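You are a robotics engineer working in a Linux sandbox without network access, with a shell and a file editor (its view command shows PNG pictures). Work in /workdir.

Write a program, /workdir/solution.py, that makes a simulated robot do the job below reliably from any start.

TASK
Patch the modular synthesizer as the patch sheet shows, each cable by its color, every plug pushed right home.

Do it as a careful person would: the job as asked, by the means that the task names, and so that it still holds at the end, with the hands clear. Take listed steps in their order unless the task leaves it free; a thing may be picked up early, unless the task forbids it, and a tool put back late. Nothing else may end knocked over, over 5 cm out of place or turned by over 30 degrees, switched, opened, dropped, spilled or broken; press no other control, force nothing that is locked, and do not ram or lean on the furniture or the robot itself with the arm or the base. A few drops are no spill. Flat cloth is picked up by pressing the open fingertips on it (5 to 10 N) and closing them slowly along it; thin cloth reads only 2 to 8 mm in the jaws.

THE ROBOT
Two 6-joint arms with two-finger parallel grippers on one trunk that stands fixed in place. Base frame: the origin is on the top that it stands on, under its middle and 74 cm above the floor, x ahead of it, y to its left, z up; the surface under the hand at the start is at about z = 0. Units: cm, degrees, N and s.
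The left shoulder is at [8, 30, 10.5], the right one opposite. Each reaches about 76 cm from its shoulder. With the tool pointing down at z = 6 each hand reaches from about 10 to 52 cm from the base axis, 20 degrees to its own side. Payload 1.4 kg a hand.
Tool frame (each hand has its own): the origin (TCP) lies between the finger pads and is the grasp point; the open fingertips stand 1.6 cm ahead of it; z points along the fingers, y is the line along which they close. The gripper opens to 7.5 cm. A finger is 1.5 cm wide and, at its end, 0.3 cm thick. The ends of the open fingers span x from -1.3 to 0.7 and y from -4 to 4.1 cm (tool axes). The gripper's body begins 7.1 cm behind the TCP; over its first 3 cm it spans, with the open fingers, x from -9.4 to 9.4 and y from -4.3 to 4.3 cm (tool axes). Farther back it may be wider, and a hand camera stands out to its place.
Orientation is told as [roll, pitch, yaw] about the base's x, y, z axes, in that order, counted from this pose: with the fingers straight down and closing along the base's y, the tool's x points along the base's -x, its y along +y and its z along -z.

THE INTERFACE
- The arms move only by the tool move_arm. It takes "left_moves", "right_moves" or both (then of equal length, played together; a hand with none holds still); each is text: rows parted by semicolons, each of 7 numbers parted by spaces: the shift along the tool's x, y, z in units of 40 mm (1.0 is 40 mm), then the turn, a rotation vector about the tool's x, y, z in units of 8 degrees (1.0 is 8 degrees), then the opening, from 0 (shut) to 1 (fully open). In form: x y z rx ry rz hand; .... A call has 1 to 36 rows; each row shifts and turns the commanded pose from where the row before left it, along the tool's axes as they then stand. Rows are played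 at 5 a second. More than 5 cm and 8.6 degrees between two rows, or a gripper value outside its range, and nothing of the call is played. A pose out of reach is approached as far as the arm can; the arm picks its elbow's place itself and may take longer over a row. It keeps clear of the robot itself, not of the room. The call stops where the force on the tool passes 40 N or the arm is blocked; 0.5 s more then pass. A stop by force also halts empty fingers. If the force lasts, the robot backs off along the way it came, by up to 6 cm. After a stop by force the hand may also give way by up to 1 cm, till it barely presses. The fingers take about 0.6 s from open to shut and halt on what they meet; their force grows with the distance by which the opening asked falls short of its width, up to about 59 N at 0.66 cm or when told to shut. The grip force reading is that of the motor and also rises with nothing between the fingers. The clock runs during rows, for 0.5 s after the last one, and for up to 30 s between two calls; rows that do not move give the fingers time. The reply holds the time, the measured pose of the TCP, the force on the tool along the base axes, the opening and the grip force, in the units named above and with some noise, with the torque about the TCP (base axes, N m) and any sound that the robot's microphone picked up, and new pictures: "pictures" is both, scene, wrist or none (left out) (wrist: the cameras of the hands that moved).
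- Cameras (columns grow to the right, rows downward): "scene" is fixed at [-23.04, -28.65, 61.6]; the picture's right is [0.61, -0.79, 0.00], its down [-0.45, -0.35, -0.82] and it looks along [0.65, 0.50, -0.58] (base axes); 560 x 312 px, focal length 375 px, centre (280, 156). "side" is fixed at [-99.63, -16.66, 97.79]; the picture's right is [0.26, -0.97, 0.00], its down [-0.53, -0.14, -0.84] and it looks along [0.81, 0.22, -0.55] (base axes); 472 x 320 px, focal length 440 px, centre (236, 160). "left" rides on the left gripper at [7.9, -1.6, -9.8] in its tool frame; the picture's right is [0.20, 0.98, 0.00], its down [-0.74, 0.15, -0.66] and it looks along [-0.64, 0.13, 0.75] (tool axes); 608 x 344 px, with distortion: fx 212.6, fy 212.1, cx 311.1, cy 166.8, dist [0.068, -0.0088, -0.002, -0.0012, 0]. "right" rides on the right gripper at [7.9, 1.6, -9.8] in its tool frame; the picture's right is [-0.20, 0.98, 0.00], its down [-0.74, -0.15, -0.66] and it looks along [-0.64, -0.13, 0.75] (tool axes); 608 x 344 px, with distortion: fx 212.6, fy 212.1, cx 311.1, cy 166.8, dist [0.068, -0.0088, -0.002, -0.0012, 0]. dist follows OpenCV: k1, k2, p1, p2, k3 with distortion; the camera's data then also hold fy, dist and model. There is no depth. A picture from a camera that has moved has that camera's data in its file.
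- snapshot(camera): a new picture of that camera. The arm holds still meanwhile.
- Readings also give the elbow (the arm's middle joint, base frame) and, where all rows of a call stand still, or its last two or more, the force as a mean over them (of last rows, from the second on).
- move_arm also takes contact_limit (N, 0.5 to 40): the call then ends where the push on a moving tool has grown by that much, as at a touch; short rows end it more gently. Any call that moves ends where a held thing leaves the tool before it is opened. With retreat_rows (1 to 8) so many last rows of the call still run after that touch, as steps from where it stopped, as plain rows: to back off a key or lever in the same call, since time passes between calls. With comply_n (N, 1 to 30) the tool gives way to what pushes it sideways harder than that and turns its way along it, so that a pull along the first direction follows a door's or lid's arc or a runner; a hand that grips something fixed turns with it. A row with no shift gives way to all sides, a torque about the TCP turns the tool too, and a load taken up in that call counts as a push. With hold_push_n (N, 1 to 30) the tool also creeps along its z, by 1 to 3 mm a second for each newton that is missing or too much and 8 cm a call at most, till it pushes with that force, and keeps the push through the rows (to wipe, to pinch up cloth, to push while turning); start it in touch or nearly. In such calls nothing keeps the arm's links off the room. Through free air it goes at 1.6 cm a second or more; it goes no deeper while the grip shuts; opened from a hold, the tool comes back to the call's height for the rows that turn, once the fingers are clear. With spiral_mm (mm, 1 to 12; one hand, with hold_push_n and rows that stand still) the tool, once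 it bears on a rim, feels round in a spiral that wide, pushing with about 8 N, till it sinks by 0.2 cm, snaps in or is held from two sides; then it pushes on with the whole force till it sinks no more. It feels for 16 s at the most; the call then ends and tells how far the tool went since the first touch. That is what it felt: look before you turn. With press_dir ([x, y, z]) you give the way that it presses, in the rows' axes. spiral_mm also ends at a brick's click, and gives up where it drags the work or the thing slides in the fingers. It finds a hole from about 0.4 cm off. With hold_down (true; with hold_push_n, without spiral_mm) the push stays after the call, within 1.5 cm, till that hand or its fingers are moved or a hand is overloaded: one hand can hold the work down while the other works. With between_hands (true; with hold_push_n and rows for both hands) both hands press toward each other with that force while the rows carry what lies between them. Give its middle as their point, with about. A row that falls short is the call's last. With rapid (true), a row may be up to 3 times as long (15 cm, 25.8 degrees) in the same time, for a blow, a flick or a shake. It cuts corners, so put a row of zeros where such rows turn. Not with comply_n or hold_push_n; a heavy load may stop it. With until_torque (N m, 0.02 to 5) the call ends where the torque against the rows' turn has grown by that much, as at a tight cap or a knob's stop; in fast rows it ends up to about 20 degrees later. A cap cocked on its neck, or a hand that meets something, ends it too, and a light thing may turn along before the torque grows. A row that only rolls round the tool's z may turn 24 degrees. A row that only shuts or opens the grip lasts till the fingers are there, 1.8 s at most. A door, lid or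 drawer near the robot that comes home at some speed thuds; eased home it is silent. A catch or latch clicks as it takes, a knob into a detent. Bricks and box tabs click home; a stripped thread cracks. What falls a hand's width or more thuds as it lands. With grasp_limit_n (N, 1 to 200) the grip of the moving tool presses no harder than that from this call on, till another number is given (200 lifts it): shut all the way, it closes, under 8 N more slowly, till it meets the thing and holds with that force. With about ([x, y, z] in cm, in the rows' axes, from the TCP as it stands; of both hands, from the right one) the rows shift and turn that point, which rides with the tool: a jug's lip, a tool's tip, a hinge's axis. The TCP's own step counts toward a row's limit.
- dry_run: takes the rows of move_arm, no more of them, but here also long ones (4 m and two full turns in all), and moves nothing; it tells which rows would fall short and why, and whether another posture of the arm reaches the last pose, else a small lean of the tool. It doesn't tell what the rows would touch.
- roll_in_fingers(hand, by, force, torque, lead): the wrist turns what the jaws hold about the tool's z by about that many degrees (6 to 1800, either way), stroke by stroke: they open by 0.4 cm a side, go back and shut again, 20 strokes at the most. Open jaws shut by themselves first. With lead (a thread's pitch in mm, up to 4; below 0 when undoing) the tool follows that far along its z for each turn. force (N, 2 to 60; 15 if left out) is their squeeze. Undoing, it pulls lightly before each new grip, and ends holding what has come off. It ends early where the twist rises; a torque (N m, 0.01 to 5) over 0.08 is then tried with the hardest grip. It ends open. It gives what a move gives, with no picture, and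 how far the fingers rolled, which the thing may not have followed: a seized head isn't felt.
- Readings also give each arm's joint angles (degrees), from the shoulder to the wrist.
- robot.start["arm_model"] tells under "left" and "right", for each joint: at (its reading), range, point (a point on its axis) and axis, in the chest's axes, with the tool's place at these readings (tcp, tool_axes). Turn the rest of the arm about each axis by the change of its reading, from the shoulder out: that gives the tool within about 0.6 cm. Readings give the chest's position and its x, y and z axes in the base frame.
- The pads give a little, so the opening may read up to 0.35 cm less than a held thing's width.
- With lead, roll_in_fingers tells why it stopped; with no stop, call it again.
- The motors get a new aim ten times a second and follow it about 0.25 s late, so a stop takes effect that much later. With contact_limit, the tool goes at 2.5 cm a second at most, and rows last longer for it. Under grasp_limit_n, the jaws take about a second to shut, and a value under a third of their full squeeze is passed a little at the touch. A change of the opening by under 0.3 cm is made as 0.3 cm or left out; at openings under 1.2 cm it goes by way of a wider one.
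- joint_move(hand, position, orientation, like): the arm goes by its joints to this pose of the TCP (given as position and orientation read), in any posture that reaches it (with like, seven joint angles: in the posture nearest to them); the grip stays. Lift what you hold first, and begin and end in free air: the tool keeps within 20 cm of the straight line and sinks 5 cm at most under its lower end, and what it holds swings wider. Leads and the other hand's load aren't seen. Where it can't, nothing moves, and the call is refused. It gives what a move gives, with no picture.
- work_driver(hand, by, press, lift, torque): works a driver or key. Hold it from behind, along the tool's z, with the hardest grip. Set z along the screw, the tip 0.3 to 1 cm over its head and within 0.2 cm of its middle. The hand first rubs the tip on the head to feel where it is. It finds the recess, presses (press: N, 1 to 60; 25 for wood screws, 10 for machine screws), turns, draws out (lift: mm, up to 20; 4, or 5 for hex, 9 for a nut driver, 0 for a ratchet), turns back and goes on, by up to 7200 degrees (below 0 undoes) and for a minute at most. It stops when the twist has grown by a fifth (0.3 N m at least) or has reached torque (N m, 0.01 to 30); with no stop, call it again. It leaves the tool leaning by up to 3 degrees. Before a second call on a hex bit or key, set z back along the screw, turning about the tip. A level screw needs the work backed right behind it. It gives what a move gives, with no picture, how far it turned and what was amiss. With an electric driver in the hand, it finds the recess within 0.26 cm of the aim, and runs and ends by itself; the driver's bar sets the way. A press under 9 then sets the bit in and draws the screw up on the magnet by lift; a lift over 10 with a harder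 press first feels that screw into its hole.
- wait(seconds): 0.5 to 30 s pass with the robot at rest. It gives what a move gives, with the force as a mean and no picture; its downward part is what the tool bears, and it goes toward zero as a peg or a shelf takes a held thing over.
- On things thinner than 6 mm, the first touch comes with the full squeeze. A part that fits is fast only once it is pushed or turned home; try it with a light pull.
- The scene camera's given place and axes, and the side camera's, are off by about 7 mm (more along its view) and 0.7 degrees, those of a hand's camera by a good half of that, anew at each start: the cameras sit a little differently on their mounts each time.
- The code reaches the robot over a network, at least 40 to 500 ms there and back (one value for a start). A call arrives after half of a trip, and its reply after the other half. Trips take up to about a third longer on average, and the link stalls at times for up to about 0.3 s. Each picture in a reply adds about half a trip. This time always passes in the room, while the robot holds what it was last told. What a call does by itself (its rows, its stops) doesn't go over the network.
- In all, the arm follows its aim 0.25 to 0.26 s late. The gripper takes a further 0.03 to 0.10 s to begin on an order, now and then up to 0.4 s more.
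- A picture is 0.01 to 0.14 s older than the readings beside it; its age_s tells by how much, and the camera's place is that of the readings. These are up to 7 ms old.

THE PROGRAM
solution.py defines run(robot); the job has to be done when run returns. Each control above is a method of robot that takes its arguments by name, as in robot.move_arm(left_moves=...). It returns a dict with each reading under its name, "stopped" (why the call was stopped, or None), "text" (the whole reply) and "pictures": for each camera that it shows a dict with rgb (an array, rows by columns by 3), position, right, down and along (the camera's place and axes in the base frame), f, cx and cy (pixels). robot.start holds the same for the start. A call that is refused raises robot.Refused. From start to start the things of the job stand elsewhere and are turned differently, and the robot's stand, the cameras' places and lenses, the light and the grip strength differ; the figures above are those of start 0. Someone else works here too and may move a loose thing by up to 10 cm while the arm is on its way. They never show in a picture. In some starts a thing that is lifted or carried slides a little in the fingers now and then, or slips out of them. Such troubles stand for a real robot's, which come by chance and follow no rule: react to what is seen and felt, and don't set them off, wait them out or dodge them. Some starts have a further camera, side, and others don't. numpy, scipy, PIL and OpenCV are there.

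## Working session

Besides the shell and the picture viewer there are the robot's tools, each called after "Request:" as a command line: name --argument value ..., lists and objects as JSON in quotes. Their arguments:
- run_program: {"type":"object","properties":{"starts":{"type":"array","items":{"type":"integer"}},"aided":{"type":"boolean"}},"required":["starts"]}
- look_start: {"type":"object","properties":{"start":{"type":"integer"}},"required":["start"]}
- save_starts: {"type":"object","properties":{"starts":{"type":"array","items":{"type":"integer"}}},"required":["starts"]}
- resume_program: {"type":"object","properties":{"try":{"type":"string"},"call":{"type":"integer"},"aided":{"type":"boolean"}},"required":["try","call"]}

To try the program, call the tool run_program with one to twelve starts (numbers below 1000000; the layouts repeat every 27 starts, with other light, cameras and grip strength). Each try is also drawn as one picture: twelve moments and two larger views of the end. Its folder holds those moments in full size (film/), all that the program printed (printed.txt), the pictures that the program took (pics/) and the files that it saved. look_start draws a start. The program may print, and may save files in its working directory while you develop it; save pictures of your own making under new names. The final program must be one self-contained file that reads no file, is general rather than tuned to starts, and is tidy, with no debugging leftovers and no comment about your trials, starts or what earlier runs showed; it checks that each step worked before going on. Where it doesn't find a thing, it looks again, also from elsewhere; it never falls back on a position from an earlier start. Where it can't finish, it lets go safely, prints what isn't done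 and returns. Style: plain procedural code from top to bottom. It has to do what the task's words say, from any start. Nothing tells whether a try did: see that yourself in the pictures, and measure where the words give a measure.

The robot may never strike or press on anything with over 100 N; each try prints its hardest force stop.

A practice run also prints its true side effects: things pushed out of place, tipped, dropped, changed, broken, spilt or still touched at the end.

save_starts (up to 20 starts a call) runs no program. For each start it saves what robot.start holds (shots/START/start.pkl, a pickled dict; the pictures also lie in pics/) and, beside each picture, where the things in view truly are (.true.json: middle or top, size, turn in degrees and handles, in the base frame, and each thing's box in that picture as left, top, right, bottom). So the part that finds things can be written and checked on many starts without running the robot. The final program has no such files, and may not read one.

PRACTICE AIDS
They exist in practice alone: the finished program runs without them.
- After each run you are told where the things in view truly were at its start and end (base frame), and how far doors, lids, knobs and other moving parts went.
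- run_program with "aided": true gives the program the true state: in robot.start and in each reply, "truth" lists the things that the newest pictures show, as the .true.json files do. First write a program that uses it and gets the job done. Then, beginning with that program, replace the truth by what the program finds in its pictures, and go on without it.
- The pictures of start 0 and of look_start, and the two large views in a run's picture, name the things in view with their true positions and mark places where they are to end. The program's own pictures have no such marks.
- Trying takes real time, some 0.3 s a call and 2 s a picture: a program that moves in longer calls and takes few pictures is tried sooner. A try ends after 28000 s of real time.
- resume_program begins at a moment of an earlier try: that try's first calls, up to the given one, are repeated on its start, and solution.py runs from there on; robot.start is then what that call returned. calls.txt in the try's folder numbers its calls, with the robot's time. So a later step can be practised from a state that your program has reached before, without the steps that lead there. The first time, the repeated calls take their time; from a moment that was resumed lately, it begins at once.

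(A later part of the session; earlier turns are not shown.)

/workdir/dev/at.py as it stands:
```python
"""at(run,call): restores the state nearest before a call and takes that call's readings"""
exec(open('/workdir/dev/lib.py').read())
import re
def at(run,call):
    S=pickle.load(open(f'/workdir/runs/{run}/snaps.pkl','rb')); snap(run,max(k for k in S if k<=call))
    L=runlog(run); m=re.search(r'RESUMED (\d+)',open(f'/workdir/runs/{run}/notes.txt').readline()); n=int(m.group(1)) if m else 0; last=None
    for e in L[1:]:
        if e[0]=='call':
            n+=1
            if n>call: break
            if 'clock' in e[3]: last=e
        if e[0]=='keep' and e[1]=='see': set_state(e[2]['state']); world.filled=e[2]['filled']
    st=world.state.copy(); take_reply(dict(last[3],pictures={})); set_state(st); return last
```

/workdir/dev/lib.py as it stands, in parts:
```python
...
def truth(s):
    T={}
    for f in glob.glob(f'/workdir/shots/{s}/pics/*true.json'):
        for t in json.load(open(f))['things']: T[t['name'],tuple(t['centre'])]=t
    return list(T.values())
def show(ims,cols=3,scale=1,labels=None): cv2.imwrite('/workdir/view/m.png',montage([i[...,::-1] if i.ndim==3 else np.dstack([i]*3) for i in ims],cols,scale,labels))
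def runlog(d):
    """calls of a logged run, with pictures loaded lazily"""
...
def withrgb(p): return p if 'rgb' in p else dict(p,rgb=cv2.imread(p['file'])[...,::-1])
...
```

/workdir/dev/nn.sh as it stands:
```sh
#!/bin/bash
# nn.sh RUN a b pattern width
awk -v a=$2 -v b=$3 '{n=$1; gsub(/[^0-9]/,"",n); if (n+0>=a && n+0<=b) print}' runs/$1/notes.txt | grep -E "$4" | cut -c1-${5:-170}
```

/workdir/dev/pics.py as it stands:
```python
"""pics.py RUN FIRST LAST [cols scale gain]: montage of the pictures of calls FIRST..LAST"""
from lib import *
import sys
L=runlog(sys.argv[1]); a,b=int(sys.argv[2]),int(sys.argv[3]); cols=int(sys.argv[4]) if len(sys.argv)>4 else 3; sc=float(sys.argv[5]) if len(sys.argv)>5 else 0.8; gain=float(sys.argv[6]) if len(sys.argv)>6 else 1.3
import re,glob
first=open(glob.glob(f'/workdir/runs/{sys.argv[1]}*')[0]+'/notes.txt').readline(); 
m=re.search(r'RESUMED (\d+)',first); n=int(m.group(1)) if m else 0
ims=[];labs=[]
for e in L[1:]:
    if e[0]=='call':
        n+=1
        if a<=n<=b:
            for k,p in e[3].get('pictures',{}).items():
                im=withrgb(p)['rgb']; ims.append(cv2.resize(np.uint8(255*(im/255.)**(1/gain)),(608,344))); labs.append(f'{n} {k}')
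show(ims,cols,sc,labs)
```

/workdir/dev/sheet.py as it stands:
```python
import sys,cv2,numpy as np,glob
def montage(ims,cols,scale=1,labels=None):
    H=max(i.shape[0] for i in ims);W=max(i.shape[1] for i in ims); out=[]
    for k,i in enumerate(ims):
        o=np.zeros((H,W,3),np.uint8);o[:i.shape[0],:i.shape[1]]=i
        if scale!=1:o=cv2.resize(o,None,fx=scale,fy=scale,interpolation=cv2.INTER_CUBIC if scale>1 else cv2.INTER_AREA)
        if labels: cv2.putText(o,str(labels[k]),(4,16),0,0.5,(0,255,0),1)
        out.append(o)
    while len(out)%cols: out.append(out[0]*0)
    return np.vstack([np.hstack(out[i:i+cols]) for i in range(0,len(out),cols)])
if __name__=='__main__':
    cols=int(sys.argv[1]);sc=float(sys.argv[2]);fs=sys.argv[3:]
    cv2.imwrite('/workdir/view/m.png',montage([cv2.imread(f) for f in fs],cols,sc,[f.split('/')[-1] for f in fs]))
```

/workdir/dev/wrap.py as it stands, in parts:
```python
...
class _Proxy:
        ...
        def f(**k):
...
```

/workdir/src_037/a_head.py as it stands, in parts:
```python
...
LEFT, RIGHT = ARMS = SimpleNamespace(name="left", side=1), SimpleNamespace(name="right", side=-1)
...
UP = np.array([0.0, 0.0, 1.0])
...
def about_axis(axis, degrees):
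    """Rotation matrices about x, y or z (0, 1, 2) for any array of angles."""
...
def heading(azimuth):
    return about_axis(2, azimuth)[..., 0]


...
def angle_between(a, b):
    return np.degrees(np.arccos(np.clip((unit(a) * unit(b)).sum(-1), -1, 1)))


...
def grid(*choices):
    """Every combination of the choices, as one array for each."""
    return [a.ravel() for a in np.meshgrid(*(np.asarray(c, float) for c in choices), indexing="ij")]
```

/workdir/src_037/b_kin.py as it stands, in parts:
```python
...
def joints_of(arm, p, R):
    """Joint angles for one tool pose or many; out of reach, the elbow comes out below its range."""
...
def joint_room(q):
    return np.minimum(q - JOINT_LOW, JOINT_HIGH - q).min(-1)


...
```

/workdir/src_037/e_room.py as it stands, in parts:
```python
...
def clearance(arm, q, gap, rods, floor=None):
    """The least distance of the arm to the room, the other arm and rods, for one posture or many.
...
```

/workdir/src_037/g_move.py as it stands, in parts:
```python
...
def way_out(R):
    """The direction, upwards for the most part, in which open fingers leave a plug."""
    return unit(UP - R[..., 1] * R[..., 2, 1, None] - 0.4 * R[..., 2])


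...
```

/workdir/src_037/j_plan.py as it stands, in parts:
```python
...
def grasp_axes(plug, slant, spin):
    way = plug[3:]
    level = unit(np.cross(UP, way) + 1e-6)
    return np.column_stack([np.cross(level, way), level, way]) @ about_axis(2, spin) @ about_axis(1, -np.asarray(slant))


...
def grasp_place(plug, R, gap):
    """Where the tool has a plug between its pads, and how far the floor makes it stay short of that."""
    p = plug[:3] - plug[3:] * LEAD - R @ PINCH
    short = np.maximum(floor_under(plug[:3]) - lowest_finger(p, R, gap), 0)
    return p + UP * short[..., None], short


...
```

```bash
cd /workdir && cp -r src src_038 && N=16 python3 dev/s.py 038
```

```text
038_start10 t=2011 calls=762 ok: y:out0/2 r:out2/2 r:in4/1 g:in6/2 b:out4/1 b:in8/1 w:out6/1 w:in9/1 y:in2/1 g:out1/1 g:in6/-1
  [51-66] y:in2 33s Rs80t1w1.08 X  the fingers did not close on the plug's body
  [69-77] y:in2 18s Rs90t3! X  the fingers did not close on the plug's body
     x2 more
  [102-110] y:in2 20s Rs90t0! X  the fingers did not close on the plug's body
  [113-121] y:in2 19s [121]force Rs90t0! X  the fingers did not close on the plug's body
  [125-143] r:out2 58s Rs100t10w1.06 X  the grip is too near an end of the plug
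  [222-231] g:out1 20s Rs90t0! X  the fingers did not close on the plug's body
     x3 more
  [267-275] g:out1 17s Rs100t10! X  the fingers did not close on the plug's body
  [278-286] g:out1 18s Rs90t0! X  the fingers did not close on the plug's body
     x3 more
  [452-468] w:out6 38s Rs90t0w1.06 X  the grip is too near an end of the plug
  [504-523] w:in9 58s Rs90t50w1.08 [523]blocked p-1 X  the arm was stopped
  [643-658] g:out1 36s Rs130t43w1.06 X  the fingers did not close on the plug's body
  [661-676] g:out1 36s Rs90t0w1.06 [675]force X  the fingers did not close on the plug's body
038_start11 t=1242 calls=449 ok: y:out0/1 y:in2/1 r:out2/1 r:in4/2 g:out1/1 g:in6/2 b:out4/1 b:in8/1 w:out6/1 w:in9/1
  [287-302] b:in8 39s Ls130t40w1.02 X  the grip is too near an end of the plug
  [345-362] w:out6 46s Ls90t0w1.06 X  the grip is too near an end of the plug
038_start12 t=1561 calls=590 ok: y:out0/5 y:in2/3 r:out2/3 r:in4/4 g:out1/1 g:in6/2 b:out4/4 b:in8/2 w:out6/10 w:in9/1
  [389-398] w:out6 18s Rs90t0! X  the fingers did not close on the plug's body
  [488-546] w:in9 166s Rs61t20w1.05 p5 X  the plug is not in the jack
038_start14 t=1552 calls=596 ok: y:out0/1 y:in2/1 r:out2/2 r:in4/4 g:out1/2 g:in6/4 w:out6/2 w:in9/2
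  [195-208] g:out1 31s rg X  the fingers found no plug in the jack
  [301-305] b:out4 9s  X  the plug is out of reach
     x11 more
  [373-389] w:out6 37s Rs90t0w1.02 X  the grip is too near an end of the plug
  [392-428] w:out6 144s rg X  the fingers found no plug in the jack
  [524-527] b:out4 11s  X  the plug is out of reach
     x11 more
038_start15 t=1635 calls=586 ok: y:out0/3 y:in2/3 r:out2/1 g:out1/1 g:in6/1 b:out4/1 b:in8/1 w:out6/3 w:in9/1 g:in6/-1
  [140-164] r:in4 102s  X  the plug is out of reach
     x5 more
  [302-318] b:out4 43s Rs120t30w1.01 X  the fingers did not close on the plug's body
  [387-408] w:out6 49s Rs90t0w1.05 X  the grip is too near an end of the plug
  [491-494] r:in4 8s  X  the plug is out of reach
     x5 more
038_start16 t=1499 calls=571 ok: y:out0/3 y:in2/2 r:out2/4 r:in4/2 g:out1/1 g:in6/3 b:out4/2 b:in8/2 w:out6/1 w:in9/1
  [63-79] y:in2 40s Rs90t0w1.04 X  the fingers did not close on the plug's body
  [82-120] y:in2 101s Rs90t0w1.04 p0 X  the grip is too near an end of the plug
  [209-233] r:in4 63s Rs90t46w1.08 p-1 X  the fingers did not close on the plug's body
  [370-384] b:out4 37s Rs130t40w1.04 [384]left the tool X  the arm was stopped
  [462-485] w:out6 63s Rs90t0w1.04 X  the grip is too near an end of the plug
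038_start17 t=1795 calls=594 ok: y:out0/1 y:in2/1 r:out2/2 r:in4/1 g:out1/3 g:in6/1 b:in8/1 w:out6/3 w:in9/3
  [124-143] r:in4 61s Rs110t23w1.04 X  the grip is too near an end of the plug
  [279-330] b:out4 143s Rs120t30w1.04 p3 [330]force X  the arm was stopped
  [373-391] w:out6 53s Rs100t10w1.04 X  the grip is too near an end of the plug
  [394-433] w:out6 129s Rs56t34w1.09 p-1 X  the plug did not find the jack
  [480-505] w:in9 79s Rs80t1w1.06 p-1 X  the fingers did not close on the plug's body
  [508-528] w:in9 62s Rs80t1w1.06 X  the fingers did not close on the plug's body
038_start9 t=1614 calls=522 ok: y:out0/1 y:in2/1 r:out2/1 r:in4/4 g:out1/1 g:in6/1 b:out4/4 b:in8/2 w:out6/1 w:in9/1
  [92-105] r:out2 44s rg X  the fingers found no plug in the jack
  [199-209] g:out1 23s Rs61t29! X  the fingers did not close on the plug's body
  [244-289] g:in6 149s Rs80t8w1.08 p-1 X  the plug did not find the jack
  [404-429] w:out6 94s Rs90t0w1.08 X  the grip is too near an end of the plug
```

```bash
cd /workdir && dev/nn.sh 038_start10 48 121 'locate|choose|close_on|##|refit|STOP|check_held' 215 | head -32; cd dev; python3 pics.py 038_start10 67 77 3 0.7 1.3
```

```text
[48 t173] ## bear z6.6 al-1 sd0 ht24 slant25/25 w1.1 F10 g30 => z6.2 al-1 sd0 ht23 slant24/25 w1.1 F18 g30
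[50 t176] ## push_in z6.7 al-3 sd0 ht25 slant28/25 w1.13 F-1 g12 => z6.2 al-1 sd0 ht24 slant25/0 w2.59 F0 g0
[54 t184] refit_plug [view+ yellow [ 27.28 -12.05   0.93  -0.94  -0.27  -0.22] [ 0.14  0.2  -0.97]] -> [[ 27.29 -12.06   0.93  -0.93  -0.28  -0.23] 1.13]
[54 t184] refit_plug [view+ yellow [ 27.28 -12.05   0.93  -0.94  -0.27  -0.22] [-0.12  0.72 -0.69]] -> [[ 27.29 -12.02   0.96  -0.94  -0.26  -0.21] 1.14]
[54 t184] locate [yellow] -> [[ 27.28 -12.05   0.86  -0.94  -0.28  -0.19]] [([26.8, -12.3, 0.8], -114.0, 78), ([41.5, -11.9, 6.2], -70.0, 1)]
[54 t184] choose_grasp [[[ 27.28 -12.05   0.86  -0.94  -0.28  -0.19]] yellow dict 0.00] -> <right s80 t1 c0.0 [ 27.28 -12.05   0.86  -0.94  -0.28  -0.19]>
[55 t189] refit_plug [view+ yellow [ 27.28 -12.05   0.86  -0.94  -0.28  -0.19] [0. 0. 1.]] -> [[ 27.6  -11.99   0.86  -0.94  -0.28  -0.19] 1.03]
[56 t191] refit_plug [view+ yellow [ 27.6  -11.99   0.86  -0.94  -0.28  -0.19] [0. 0. 1.]] -> [[ 27.72 -11.94   0.86  -0.94  -0.27  -0.19] 0.96]
[59 t196] check_held [right] -> None [-0.18 -0.02  0.67  0.98 -0.    0.19] [([26.9, -12.4, 1.2], -120.0, 77), ([41.5, -11.9, 6.2], -70.0, 1)]
[60 t198] close_on [right [ 27.72 -11.94   0.86  -0.94  -0.27  -0.19] True] -> None [-0.18 -0.02  0.67  0.98 -0.    0.19] 1.08 z5.2 al-54 sd55 ht0 slant72/79 w1.08 F1 g52
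[64 t209] ## bear z1.5 al-86 sd17 ht11 slant77/79 w1.13 F-1 g13 => z1.5 al-60 sd-91 ht32 slant91/79 w1.13 F6 g14
[66 t211] close_on [right [ 19.52 -11.67   0.6   -0.97  -0.26   0.  ] True] RAISED the fingers did not close on the plug's body
[66 t211] ## take_anew z5.2 al-54 sd55 ht0 slant72/79 w1.08 F1 g52 RAISED the fingers did not close on the plug's body
[72 t222] refit_plug [view+ yellow [ 28.92 -10.34   0.82  -0.93  -0.36  -0.07] [ 0.53  0.3  -0.8 ]] -> [[ 28.94 -10.35   0.83  -0.93  -0.36  -0.07] 0.89]
[72 t222] refit_plug [view- yellow [ 28.92 -10.34   0.82  -0.93  -0.36  -0.07] [-0.09  0.72 -0.69]] -> [[ 28.91 -10.36   0.81  -0.93  -0.35  -0.07] 1.02]
[72 t222] locate [yellow] -> [[ 28.92 -10.34   0.68  -0.93  -0.36  -0.06]] [([28.2, -10.6, 0.7], -70.0, 86), ([41.5, -11.9, 6.2], -70.0, 0)]
[72 t222] choose_grasp [[[ 28.92 -10.34   0.68  -0.93  -0.36  -0.06]] yellow dict 0.60] -> <right s90 t3 c1.4 [ 28.92 -10.34   0.68  -0.93  -0.36  -0.06]>
[73 t227] refit_plug [view+ yellow [ 28.92 -10.34   0.68  -0.93  -0.36  -0.06] [0. 0. 1.]] -> [[ 29.01 -10.28   0.68  -0.93  -0.36  -0.06] 0.91]
[74 t230] refit_plug [view+ yellow [ 29.01 -10.28   0.68  -0.93  -0.36  -0.06] [0. 0. 1.]] -> [[ 28.97 -10.31   0.68  -0.93  -0.37  -0.06] 0.89]
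[77 t234] close_on [right [ 28.97 -10.31   0.68  -0.93  -0.37  -0.06] True] RAISED the fingers did not close on the plug's body
[83 t245] refit_plug [view+ yellow [ 29.02 -10.38   0.76  -0.92  -0.38  -0.11] [ 0.34  0.06 -0.94]] -> [[ 29.04 -10.36   0.77  -0.92  -0.36  -0.11] 1.05]
[83 t245] refit_plug [view+ yellow [ 29.02 -10.38   0.76  -0.92  -0.38  -0.11] [ 0.49 -0.52 -0.7 ]] -> [[ 29.   -10.42   0.78  -0.91  -0.4   -0.09] 1.04]
[83 t245] locate [yellow] -> [[ 29.02 -10.38   0.67  -0.93  -0.36  -0.05]] [([28.2, -10.6, 0.7], -70.0, 86), ([41.5, -11.9, 6.2], -70.0, 0)]
[83 t245] choose_grasp [[[ 29.02 -10.38   0.67  -0.93  -0.36  -0.05]] yellow dict 1.20] -> <right s90 t3 c1.4 [ 29.02 -10.38   0.67  -0.93  -0.36  -0.05]>
[84 t250] refit_plug [view+ yellow [ 29.02 -10.38   0.67  -0.93  -0.36  -0.05] [0. 0. 1.]] -> [[ 28.99 -10.36   0.67  -0.93  -0.36  -0.05] 0.94]
[85 t252] refit_plug [view+ yellow [ 28.99 -10.36   0.67  -0.93  -0.36  -0.05] [0. 0. 1.]] -> [[ 28.92 -10.34   0.67  -0.93  -0.37  -0.05] 0.90]
[88 t256] close_on [right [ 28.92 -10.34   0.67  -0.93  -0.37  -0.05] True] RAISED the fingers did not close on the plug's body
[94 t268] refit_plug [view+ yellow [ 28.91 -10.47   0.85  -0.93  -0.36  -0.07] [ 0.25  0.22 -0.94]] -> [[ 28.96 -10.47   0.86  -0.93  -0.36  -0.07] 1.11]
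[94 t268] refit_plug [view- yellow [ 28.91 -10.47   0.85  -0.93  -0.36  -0.07] [-0.09  0.69 -0.71]] -> [[ 28.86 -10.48   0.84  -0.93  -0.35  -0.06] 1.06]
[94 t268] locate [yellow] -> [[ 28.91 -10.47   0.67  -0.93  -0.37  -0.05]] [([28.2, -10.7, 0.7], -70.0, 86), ([41.5, -11.9, 6.2], -70.0, 0)]
[94 t268] choose_grasp [[[ 28.91 -10.47   0.67  -0.93  -0.37  -0.05]] yellow dict 1.80] -> <right s90 t3 c1.4 [ 28.91 -10.47   0.67  -0.93  -0.37  -0.05]>
[95 t273] refit_plug [view+ yellow [ 28.91 -10.47   0.67  -0.93  -0.37  -0.05] [0. 0. 1.]] -> [[ 28.99 -10.44   0.67  -0.93  -0.36  -0.05] 0.95]
```

View /workdir/view/m.png

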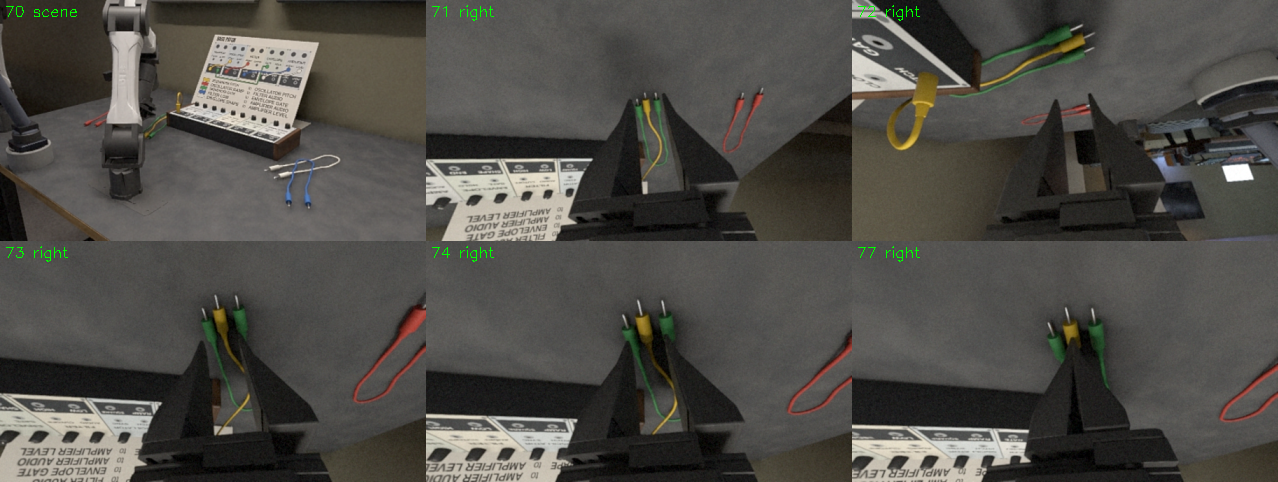

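```bash
cd /workdir && for a in "9 404 429" "10 452 468" "11 345 362" "15 387 408"; do set -- $a; dev/nn.sh 038_start$1 $2 $3 'close_on|##|check_held' 175 | sed 's/close_on \[[a-z]* /co /; s/check_held/ch/; s/-> None//' ; echo; done
```

```text
[422 t1312] ch [right]  [0.26 0.01 0.93 1.   0.   0.  ] [([41.4, -38.3, 0.6], -35.0, 90), ([44.6, -40.5, 0.6], -34.0, 90)]
[423 t1315] co [ 41.73 -38.25   0.6   -0.58  -0.81   0.  ] True]  [0.26 0.01 0.93 1.   0.   0.  ] 1.08 z4.2 al-90 sd-1 ht0 slant90/90 w1.08 F-0 g56
[427 t1326] ## bear z0.7 al-90 sd-0 ht0 slant90/90 w1.11 F-0 g12 => z1.3 al-114 sd-2 ht34 slant80/90 w1.11 F4 g11
[429 t1329] ch [right]  [0.68 0.   1.69 0.83 0.   0.56] [([36.0, -42.7, 0.8], -28.0, 100), ([40.5, -44.0, 0.6], -17.0, 90)]
[429 t1329] co [ 36.26 -42.36   0.6   -0.5   -0.87   0.  ] True] RAISED the grip is too near an end of the plug
[429 t1329] ## take_anew z4.2 al-90 sd-1 ht0 slant90/90 w1.08 F-0 g56 RAISED the grip is too near an end of the plug

[461 t1176] ch [right]  [ 0.21 -0.02  0.95  1.    0.    0.01] [([33.9, -50.2, 0.6], -118.0, 90), ([32.2, -52.6, 0.6], -120.0, 90)]
[462 t1178] co [ 32.74 -52.85   0.6   -0.86   0.51   0.  ] True]  [ 0.21 -0.02  0.95  1.    0.    0.01] 1.06 z4.0 al-91 sd-1 ht2 slant89/89 w1.06 F-1 g52
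[466 t1190] ## bear z0.9 al-90 sd-0 ht1 slant89/89 w1.1 F0 g13 => z1.3 al-113 sd-0 ht33 slant80/89 w1.1 F4 g13
[468 t1192] ch [right]  [ 0.69  0.09  1.68  0.83 -0.    0.55] [([31.6, -44.7, 0.6], 159.0, 90), ([15.3, -46.7, 0.7], -120.0, 93)]
[468 t1192] co [ 16.21 -46.89   0.6   -0.87   0.5    0.  ] True] RAISED the grip is too near an end of the plug
[468 t1192] ## take_anew z4.0 al-91 sd-1 ht2 slant89/89 w1.06 F-1 g52 RAISED the grip is too near an end of the plug

[355 t966] ch [left]  [ 0.25  0.09  0.93  1.   -0.    0.  ] [([17.1, -1.5, 0.6], -130.0, 90), ([15.0, -4.2, 0.6], -131.0, 90)]
[356 t968] co [15.3  -4.99  0.6  -0.75  0.66  0.  ] True]  [ 0.25  0.09  0.93  1.   -0.    0.  ] 1.06 z4.2 al-91 sd-1 ht1 slant90/90 w1.06 F-1 g53
[360 t981] ## bear z1.0 al-90 sd-0 ht0 slant90/90 w1.1 F-0 g13 => z1.3 al-114 sd-6 ht34 slant80/90 w1.12 F4 g14
[362 t984] ch [left]  [ 0.71  0.1   1.69  0.83 -0.    0.55] [([16.7, -0.7, 0.6], -148.0, 90), ([7.8, -9.4, 0.7], -91.0, 94)]
[362 t984] co [ 8.59 -9.55  0.6  -1.    0.    0.  ] True] RAISED the grip is too near an end of the plug
[362 t984] ## take_anew z4.2 al-91 sd-1 ht1 slant90/90 w1.06 F-1 g53 RAISED the grip is too near an end of the plug

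[401 t1120] ch [right]  [-0.07 -0.    0.9   1.    0.    0.01] [([48.0, -42.0, 0.6], -42.0, 90), ([51.0, -44.7, 0.6], -42.0, 90)]
[402 t1123] co [ 48.11 -41.77   0.6   -0.66  -0.75   0.  ] True]  [-0.07 -0.    0.9   1.    0.    0.01] 1.05 z4.2 al-90 sd1 ht1 slant89/90 w1.05 F0 g56
[406 t1134] ## bear z0.8 al-90 sd0 ht1 slant89/90 w1.08 F-0 g14 => z1.2 al-111 sd2 ht33 slant78/90 w1.12 F5 g15
[408 t1137] ch [right]  [ 0.82  0.    1.8   0.83 -0.    0.55] [([43.7, -48.1, 0.6], -30.0, 90), ([46.1, -50.6, 0.6], -34.0, 90)]
[408 t1137] co [ 44.15 -47.11   0.6   -0.5   -0.87   0.  ] True] RAISED the grip is too near an end of the plug
[408 t1137] ## take_anew z4.2 al-90 sd1 ht1 slant89/90 w1.05 F0 g56 RAISED the grip is too near an end of the plug
```

```bash
cd /workdir && ls shots | sort -n | tr '\n' ' '; cd dev; cat > t52.py <<'E'
exec(open('/workdir/dev/lib.py').read())
import os
for s in sorted(map(int,os.listdir('/workdir/shots'))):
    T=truth(s); sy=[t for t in T if 'synth' in t['name']]
    far={}
    for t in T:
        if t['name'].endswith('plug'):
            d=min(np.hypot(t['centre'][0]-6,t['centre'][1]-y) for y in (30,-30)); far.setdefault(t['name'][0],[]).append(round(d))
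    print(s,(sy[0]['centre'][:2],sy[0]['yaw']) if sy else None,' '.join(f"{k}{min(v)}" for k,v in far.items()))
E
python3 t52.py
```

```text
0 1 2 3 4 5 6 7 8 9 10 11 12 13 14 15 16 17 18 19 20 21 22 23 24 25 26 27 28 29 30 31 32 33 34 35 36 37 38 39 0 ([41.3, 10.8], -135.0) y32 r51 g41 b18 w13
1 ([46.5, -9.4], -39.0) y25 r13 g18 b37 w53
2 ([38.2, -20.7], -86.0) y32 r14 g21 b19 w13
3 ([46.2, -18.6], -41.0) y22 r16 g25 b45 w38
4 None y32 r57 g44 b18 w26
5 ([49.9, 1.1], -91.0) y16 r22 g28 b35 w25
6 None y16 r17 g30 b39 w41
7 ([49.2, -1.4], -91.0) y27 r17 g13 b38 w31
8 ([46.6, -11.0], -99.0) y39 r37 g22 b20 w21
9 ([48.1, -14.5], -45.0) y27 r18 g19 b47 w36
10 ([45.4, -29.0], -91.0) y20 r25 g30 b34 w35
11 ([38.5, 9.6], -136.0) y25 r47 g40 b18 w27
12 ([45.9, -11.8], -48.0) y21 r24 g23 b42 w35
13 ([46.8, -18.9], -47.0) y15 r19 g29 b60 w47
14 ([48.9, -16.7], -43.0) y35 r23 g13 b66 w41
15 ([47.1, -14.6], -48.0) y12 r19 g23 b58 w44
16 None y13 r17 g29 b61 w42
17 ([46.2, -9.7], -52.0) y21 r16 g27 b52 w42
18 ([49.0, -5.3], -89.0) y24 r30 g25 b39 w16
19 ([46.8, -10.6], -49.0) y26 b53 w36
20 ([48.2, -28.3], -87.0) y21 r29 g29 b30 w38
21 ([48.9, 5.0], -88.0) y16 r39 g24 b18 w35
22 ([40.4, -9.1], -45.0) y23 r13 g26 b52 w40
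23 None y31 r60 g42 b20 w30
24 None y27 r55 g47 b24 w29
25 ([45.7, -29.8], -88.0) y23 g35 b34 w33
26 ([46.2, -12.0], -44.0) y25 r14 g24 b61 w37
27 ([41.3, 10.8], -135.0) y32 r51 g41 b18 w13
28 ([46.5, -9.4], -39.0) y25 r13 g18 b37 w53
29 ([38.2, -20.7], -86.0) y32 r17 g21 b19 w13
30 ([46.2, -18.6], -41.0) y22 r16 g25 b45 w38
31 None y32 r57 g44 b18 w26
32 ([49.9, 1.1], -91.0) y19 r22 g28 b35 w25
33 None y16 r17 g30 b39 w41
34 ([49.2, -1.4], -91.0) y27 r17 g13 b38 w31
35 ([46.6, -11.0], -99.0) y39 r37 g22 b20 w21
36 ([48.1, -14.5], -45.0) r18 g19 b47 w36
37 ([45.4, -29.0], -91.0) y20 r25 g30 b34 w35
38 ([38.5, 9.6], -136.0) y25 r47 g40 b18 w30
39 ([45.9, -11.8], -48.0) y21 r24 g23 b42 w35
```

```bash
cd /workdir && dev/nn.sh 038_start14 295 306 'locate|>>' 200; dev/nn.sh 038_start15 138 168 'locate|>>|find_plugs' 220 | head -14; cd dev; cat > t53.py <<'E'
exec(open('/workdir/dev/at.py').read())
at('038_start14',305)
arm=RIGHT
for plug in (np.r_[69.9,-48.1,.6,heading(-99)],):
  for skew in (0,-20,20,-40,40,-60,60,-70,70,-80,80):
    slant, spin = grid(np.arange(-150,151,5), np.arange(0, 360, 5))
    gap, R = 3 + abs(skew) / 30, about_axis(2, skew) @ grasp_axes(plug, slant, spin)
    p, short = grasp_place(plug, R, gap)
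    q, gate = joints_of(arm, p, R), joints_of(arm, p + 5 * way_out(R), R)
    rolled = np.degrees(np.arcsin(np.abs(R[:, 2, 1])))
    ok=(joint_room(q)>1)&(R[:,2,2]<-0.2)&(short<1.2)&(rolled<40); f=np.flatnonzero(ok)
    if not len(f): print(skew,'none'); continue
    cl=clearance(arm,q[f],gap,[],0); f,cl=f[cl>0.1],cl[cl>0.1]
    o=np.argsort(short[f]+0.02*rolled[f]-0.05*np.minimum(joint_room(q[f]),5))[:2]
    print(skew,len(f),[(int(slant[i]),f'tilt{angle_between(R[i,:,2],-UP):.0f} short{short[i]:.2f} rolled{rolled[i]:.0f} room{joint_room(q[i]):.0f}/{joint_room(gate[i]):.0f}',q[i].round().astype(int).tolist()) for i in f[o]])
E
python3 t53.py
```

```text
[301 t813] >> connect [blue [out 4]]
[301 t813] >> plug_in [blue [out 4]]
[305 t822] locate [blue] -> [[ 68.71 -48.55   0.6   -0.15  -0.99   0.  ] [ 72.44 -49.19   0.6   -0.13  -0.99   0.  ]] [([69.7, -48.1, 0.6], -9.0, 90), ([73.5, -48.7, 0.6], -9.0, 90)]
[140 t391] >> connect [red [in 4]]
[140 t391] >> plug_in [red [in 4]]
[142 t394] find_plugs [[view+] red] -> [[[ 29.72 -12.85   6.28  -0.22   0.66  -0.71] 0.86] [[ 34.43 -13.91   4.41   0.5    0.38  -0.78] 0.59] [[ 45.41 -11.67   7.52   0.8    0.33  -0.5 ] 0.56] [[ 37.27 -15.45   4.49  -0.
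[143 t397] find_plugs [[view+ view+] red] -> [[[ 33.86 -11.69   2.06  -0.54   0.69  -0.49] 0.48] [[ 37.   -15.24   4.35  -0.69   0.6   -0.41] 0.47] [[ 35.63 -15.39   5.3    0.57   0.33  -0.76] 0.44]]
[144 t401] find_plugs [[view+ view+] red] -> [[[ 32.61 -10.89   1.78  -0.67   0.65  -0.36] 0.52]]
[146 t407] find_plugs [[view-] red] -> [[[30.57 17.21  0.54 -0.65  0.76  0.05] 0.64]]
[148 t420] find_plugs [[view-] red] -> []
[148 t420] find_plugs [[view-] red] -> []
[149 t420] find_plugs [[view-] red] -> []
[151 t432] find_plugs [[view+] red] -> [[[ 57.25 -13.74   4.46  -0.65  -0.73   0.21] 0.70] [[ 36.08 -16.93   5.27   0.59   0.67  -0.45] 0.52]]
[152 t437] find_plugs [[view+ view+] red] -> []
[152 t437] find_plugs [[view+] red] -> [[[ 44.04 -54.76   0.57  -0.22  -0.97  -0.08] 0.60] [[ 46.36 -40.44   0.77   0.04  -0.96  -0.28] 0.53] [[ 40.52 -56.23   0.6   -0.92   0.39  -0.01] 0.51]]
[153 t444] find_plugs [[view+ view-] red] -> []
[153 t444] find_plugs [[view-] red] -> []
0 6 [(90, 'tilt35 short1.13 rolled35 room19/25', [-13, 67, 35, 44, -2, -93]), (85, 'tilt35 short1.14 rolled35 room18/26', [-11, 68, 34, 43, 4, -92])]
-20 none
20 2 [(60, 'tilt38 short1.08 rolled25 room10/11', [-7, 72, 31, 45, 21, -108]), (65, 'tilt35 short1.10 rolled25 room9/10', [-8, 74, 25, 50, 16, -108])]
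-40 1 [(-120, 'tilt36 short1.06 rolled20 room3/3', [-23, 73, 28, 49, -19, 115])]
40 3 [(-40, 'tilt51 short0.88 rolled10 room18/20', [-10, 69, 34, 35, 30, 41]), (-40, 'tilt52 short1.06 rolled15 room30/34', [-11, 63, 46, 26, 28, 43])]
-60 2 [(135, 'tilt46 short0.96 rolled10 room10/10', [-19, 72, 26, 41, -21, -36]), (135, 'tilt47 short1.16 rolled15 room24/27', [-18, 65, 40, 31, -17, -38])]
60 3 [(-45, 'tilt46 short0.96 rolled10 room23/23', [-14, 65, 39, 31, 11, 24]), (-45, 'tilt47 short1.16 rolled15 room30/31', [-15, 62, 46, 26, 7, 27])]
-70 2 [(135, 'tilt45 short0.75 rolled5 room10/5', [-19, 72, 26, 40, -17, -25]), (135, 'tilt46 short0.98 rolled10 room21/22', [-17, 66, 37, 33, -13, -27])]
70 6 [(-45, 'tilt45 short0.51 rolled0 room16/12', [-13, 69, 32, 35, 11, 11]), (-45, 'tilt45 short0.75 rolled5 room8/-2', [-12, 73, 24, 41, 15, 9])]
-80 4 [(135, 'tilt45 short0.51 rolled0 room13/6', [-18, 71, 29, 38, -13, -14]), (135, 'tilt45 short0.77 rolled5 room20/17', [-17, 67, 36, 33, -9, -17])]
80 6 [(-45, 'tilt45 short0.51 rolled0 room21/18', [-15, 67, 37, 32, 3, 3]), (-45, 'tilt45 short0.77 rolled5 room19/15', [-14, 68, 35, 33, 7, 0])]
```

```bash
cd /workdir && dev/nn.sh 038_start15 138 200 'locate|>>' 220 | head -6; dev/nn.sh 038_start15 485 497 'locate|>>' 220 | head -6; cd dev; python3 - <<'E'
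exec(open('/workdir/dev/lib.py').read())
L=runlog('038_start15'); n=0; ims=[];labs=[]
for e in L[1:]:
    if e[0]=='call':
        n+=1
        if n in (142,143,144,163,164,494):
            for k,p in e[3].get('pictures',{}).items():
                ims.append(cv2.resize(np.uint8(255*(withrgb(p)['rgb']/255.)**(1/1.3)),(608,344))); labs.append(f'{n} {k}')
show(ims,3,0.75,labs)
E
```

```text
[140 t391] >> connect [red [in 4]]
[140 t391] >> plug_in [red [in 4]]
[164 t493] locate [red] -> [[ 32.01 -10.38   1.43  -0.66   0.64  -0.38]] [([32.3, -9.9, 1.1], 171.0, 67), ([37.7, -10.5, 6.2], -58.0, 1)]
[167 t498] >> plug_in [red [in 4]]
[170 t504] locate [red] -> [[ 32.13 -10.56   1.63  -0.72   0.6   -0.33]] [([32.3, -9.9, 1.1], 171.0, 67), ([37.7, -10.5, 6.2], -58.0, 1)]
[172 t506] >> plug_in [red [in 4]]
[491 t1369] >> connect [red [in 4]]
[491 t1369] >> plug_in [red [in 4]]
[494 t1377] locate [red] -> [[31.31 -9.04  0.6  -0.74  0.67  0.  ]] [([31.7, -8.7, 0.6], 49.0, 90), ([37.6, -10.5, 6.2], -69.0, 1)]
[497 t1382] >> plug_in [red [in 4]]
```

View /workdir/view/m.png

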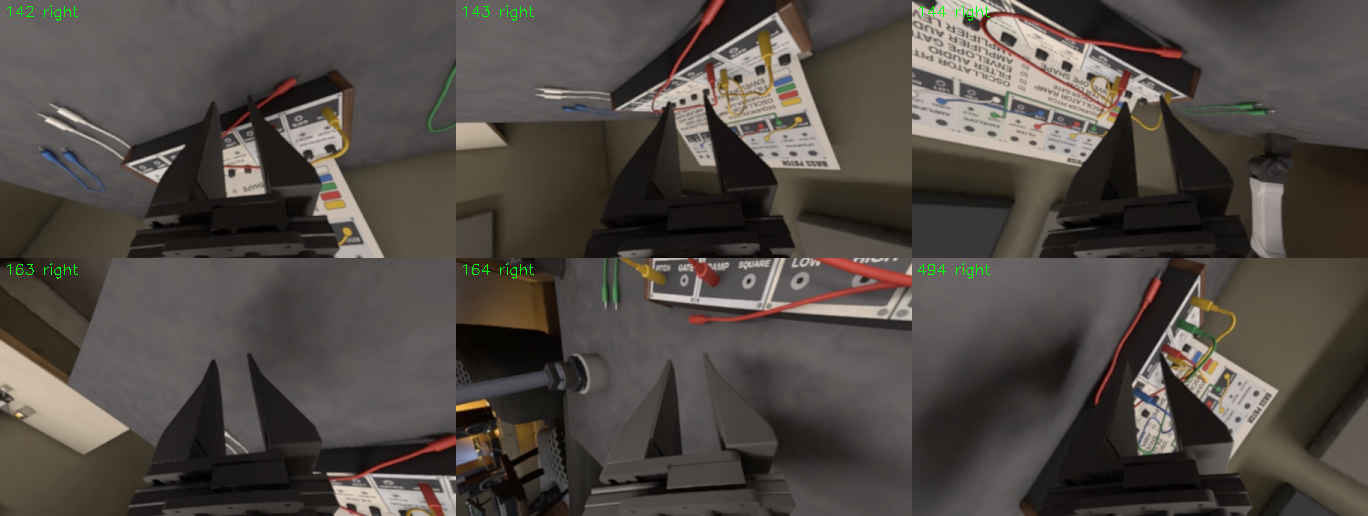

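```bash
cd /workdir && dev/nn.sh 038_start9 92 105 'locate|find_plugs' 150 | head -12; echo; dev/nn.sh 038_start14 195 208 'locate|find_plugs' 150| head -8; echo;  dev/nn.sh 038_start14 389 428 'locate|find_plugs' 130 | tail -22
```

```text
[94 t296] find_plugs [[view-] red] -> [[[18.12  3.27  0.96 -0.57  0.76 -0.3 ] 0.47]]
[95 t303] find_plugs [[view-] red] -> []
[95 t303] find_plugs [[view-] red] -> []
[96 t303] find_plugs [[view-] red] -> []
[97 t308] find_plugs [[view+] red] -> []
[97 t308] find_plugs [[view+] red] -> []
[98 t311] find_plugs [[view+] red] -> []
[98 t311] find_plugs [[view+] red] -> []
[99 t318] find_plugs [[view-] red] -> []
[99 t318] find_plugs [[view-] red] -> []
[100 t325] find_plugs [[view+] red] -> []
[100 t325] find_plugs [[view+] red] -> []

[197 t542] find_plugs [[view-] green] -> []
[198 t542] find_plugs [[view-] green] -> []
[199 t545] find_plugs [[view+] green] -> []
[199 t545] find_plugs [[view+] green] -> []
[200 t548] find_plugs [[view-] green] -> []
[200 t548] find_plugs [[view-] green] -> []
[201 t553] find_plugs [[view-] green] -> []
[201 t553] find_plugs [[view-] green] -> []

[400 t1020] find_plugs [[view- view-] white] -> []
[400 t1020] find_plugs [[view-] white] -> []
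[401 t1020] find_plugs [[view-] white] -> [[[ 87.28 -70.91   0.63   0.9   -0.43  -0.05] 0.89] [[ 35.55 -31.96   0.53  -0.92   0.38
[404 t1034] find_plugs [[view+] white] -> [[[ 32.55 -31.35   0.56  -0.92   0.39   0.01] 0.99] [[ 49.87 -29.69   6.69   0.77   0.34
[405 t1040] find_plugs [[view+ view+] white] -> []
[405 t1040] find_plugs [[view+] white] -> []
[406 t1044] find_plugs [[view-] white] -> [[[ 37.87 -19.19   6.73   0.86   0.2   -0.46] 0.61] [[ 39.93 -19.93   6.05   0.92   0.06
[407 t1050] find_plugs [[view- view-] white] -> []
[407 t1050] find_plugs [[view-] white] -> [[[ 37.94 -14.94   9.39   0.12  -0.71   0.7 ] 0.67] [[ 36.47 -15.39   6.28   0.37  -0.78
[408 t1055] find_plugs [[view- view+] white] -> []
[408 t1055] find_plugs [[view+] white] -> [[[ 47.36 -19.16  12.31   0.72  -0.27  -0.64] 0.68] [[ 39.04 -14.11   9.85   0.68  -0.01
[411 t1070] find_plugs [[view-] white] -> [[[ 53.   -34.46   6.83   0.33   0.82  -0.48] 0.61] [[ 45.34 -19.31   6.14  -0.07   0.97
[412 t1074] find_plugs [[view- view-] white] -> [[[ 54.83 -34.2    6.15   0.89  -0.05  -0.46] 0.45]]
[413 t1079] find_plugs [[view- view-] white] -> [[[ 30.3  -42.54   0.6   -0.96  -0.28  -0.08] 0.43]]
[415 t1086] find_plugs [[view+] white] -> [[[ 32.4  -31.38   0.6   -0.92   0.39  -0.01] 0.98] [[ 54.59 -34.08   6.91   0.81  -0.  
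[416 t1091] find_plugs [[view+ view+] white] -> [[[ 31.13 -41.97   0.59  -0.98  -0.18  -0.  ] 0.47]]
[417 t1097] find_plugs [[view+ view-] white] -> []
[417 t1097] find_plugs [[view-] white] -> [[[ 72.64 -51.82   0.58   0.85  -0.51  -0.14] 0.54] [[  8.74 -49.26   1.06  -0.74  -0.65
[419 t1109] find_plugs [[view-] white] -> [[[ 30.49 -10.92   6.27   0.01  -0.87   0.5 ] 0.65] [[ 30.94 -42.17   0.61  -0.97  -0.24
[420 t1113] find_plugs [[view- view+] white] -> [[[ 30.9  -42.2    0.97  -0.97  -0.25   0.03] 0.52] [[ 33.39 -31.92   0.6   -0.93 
[421 t1117] find_plugs [[view+ view-] white] -> [[[ 30.63 -42.43   0.87  -0.98  -0.19   0.07] 0.59] [[ 65.15 -80.41   0.64   0.97 
[422 t1122] locate [white] -> [] [([33.2, -31.1, 0.6], -112.0, 90), ([31.6, -41.9, 0.6], -77.0, 90)]
```

```bash
cd /workdir && dev/nn.sh 038_start10 119 121 'STOP|close_on' 200; dev/nn.sh 038_start10 512 524 'STOP|close_on|##|watched' 200; dev/nn.sh 038_start10 670 677 'STOP|close_on|##|watched' 200; echo; dev/nn.sh 038_start17 300 331 'STOP|close_on|##|watched|set_down' 170; echo; dev/nn.sh 038_start16 378 385 'STOP|close_on|##|watched' 200
```

```text
[121 t326] STOP stopped in row 1 (right hand): the force on the tool passed its limit at 40 N (the readings are from after the stop); the commanded pose is now the measured one []
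[121 t327] close_on [right [ 28.98 -10.18   0.6   -0.94  -0.35   0.  ] True] RAISED the fingers did not close on the plug's body
[512 t1308] close_on [right [ 36.01 -25.59   2.63  -0.62   0.14  -0.77] False] -> None [ 0.05  0.13  0.55  1.   -0.    0.  ] 1.08 z5.8 al-35 sd-12 ht50 slant85/90 w1.08 F-0 g52
[516 t1320] ## bear z0.8 al-87 sd-2 ht0 slant87/90 w1.13 F-1 g13 => z1.0 al-107 sd14 ht33 slant75/90 w1.13 F4 g14
[519 t1325] close_on [right [ 21.55 -29.58   0.6   -0.71   0.71   0.  ] True] -> None [0.27 0.08 1.43 0.84 0.   0.55] 1.08 z4.7 al-92 sd-3 ht33 slant59/57 w1.08 F1 g52
[519 t1325] ## take_anew z5.8 al-35 sd-12 ht50 slant85/90 w1.08 F-0 g52 => z4.7 al-92 sd-3 ht33 slant59/57 w1.08 F1 g52
[523 t1341] STOP stopped in row 14 (left hand): the arm was blocked; the commanded pose is now the measured one []
[670 t1740] close_on [right [27.22 -0.8   0.6  -0.83  0.56  0.  ] True] -> None [ 0.09  0.    0.95  1.    0.   -0.  ] 1.06 z4.3 al90 sd-1 ht0 slant-90/90 w1.06 F-1 g52
[674 t1750] ## bear z0.8 al81 sd13 ht10 slant-74/90 w1.1 F6 g13 => z1.0 al96 sd-45 ht27 slant-132/90 w1.13 F18 g14
[675 t1750] STOP stopped in row 1 (right hand): the force on the tool passed its limit at 42 N (the readings are from after the stop); the commanded pose is now the measured one []
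[676 t1753] close_on [right [18.45 -0.57  0.6  -0.87  0.5   0.  ] True] RAISED the fingers did not close on the plug's body
[676 t1753] ## take_anew z4.3 al90 sd-1 ht0 slant-90/90 w1.06 F-1 g52 RAISED the fingers did not close on the plug's body

[300 t918]    watched 0.60 slant 57->57.1 along 0.39 face -0.26 tilt 29/28
[305 t929] set_down [right [ 40.43 -10.14   5.  ] 30.33] -> [ 40.63 -10.43   5.14] rel [0.02 0.65 0.14] z7.6 al-3 sd-0 [([41.7, -10.2, 7.6], -52.0, 3)]
[311 t945] set_down [right [ 40.85 -11.05   5.14] 30.33] -> [ 41.33 -11.06   5.15] rel [ 0.32 -0.25  0.15] z7.6 al-3 sd-1 [([42.2, -10.8, 7.6], -50.0, 3)]
[317 t962] set_down [right [ 41.02 -10.95   5.15] 30.33] -> [ 41.04 -10.96   5.11] rel [ 0.11 -0.02  0.11] z7.5 al-4 sd-1 [([42.0, -10.8, 7.5], -50.0, 4)]
[322 t976] set_down [right [ 40.68 -11.15   5.14] 30.33] -> [ 40.88 -11.02   4.82] rel [-0.06  0.01 -0.18] z7.2 al-4 sd-1 [([41.8, -10.8, 7.2], -50.0, 4)]
[324 t984] ## bear z7.2 al-4 sd-1 ht56 slant60/56 w1.09 F-3 g13 => z6.7 al-1 sd-0 ht54 slant55/56 w1.12 F8 g14
[326 t988] ## bear z6.7 al-1 sd-0 ht55 slant55/56 w1.12 F1 g14 => z6.7 al-2 sd-0 ht25 slant27/56 w1.09 F2 g13
[329 t996] ## bear z6.7 al-2 sd-0 ht25 slant27/25 w1.09 F-1 g26 => z6.6 al-2 sd-0 ht24 slant26/25 w1.09 F10 g26
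[330 t996] STOP stopped in row 4 (right hand): the force on the tool passed its limit at 40 N (the readings are from after the stop); the commanded pose is now the measur
[330 t998] ## bear z6.6 al-2 sd-0 ht24 slant26/25 w1.09 F10 g26 RAISED the arm was stopped
[330 t998] ## push_in z6.7 al-2 sd-0 ht25 slant27/25 w1.09 F-1 g14 RAISED the arm was stopped

[380 t1013] close_on [right [ 61.96 -51.45   0.6   -0.41  -0.91   0.  ] True] -> None [ 0.3  -0.    0.74  0.77 -0.   -0.64] 1.04 z3.3 al-89 sd-19 ht40 slant131/130 w1.04 F1 g59
[384 t1021] STOP stopped in row 15 (right hand): the held thing left the tool; the commanded pose is now the measured one []
[384 t1025] ## bear z0.7 al-90 sd-15 ht40 slant131/130 w1.12 F0 g17 RAISED the arm was stopped
[384 t1025] ## take_anew z3.3 al-89 sd-19 ht40 slant131/130 w1.04 F1 g59 RAISED the arm was stopped
```

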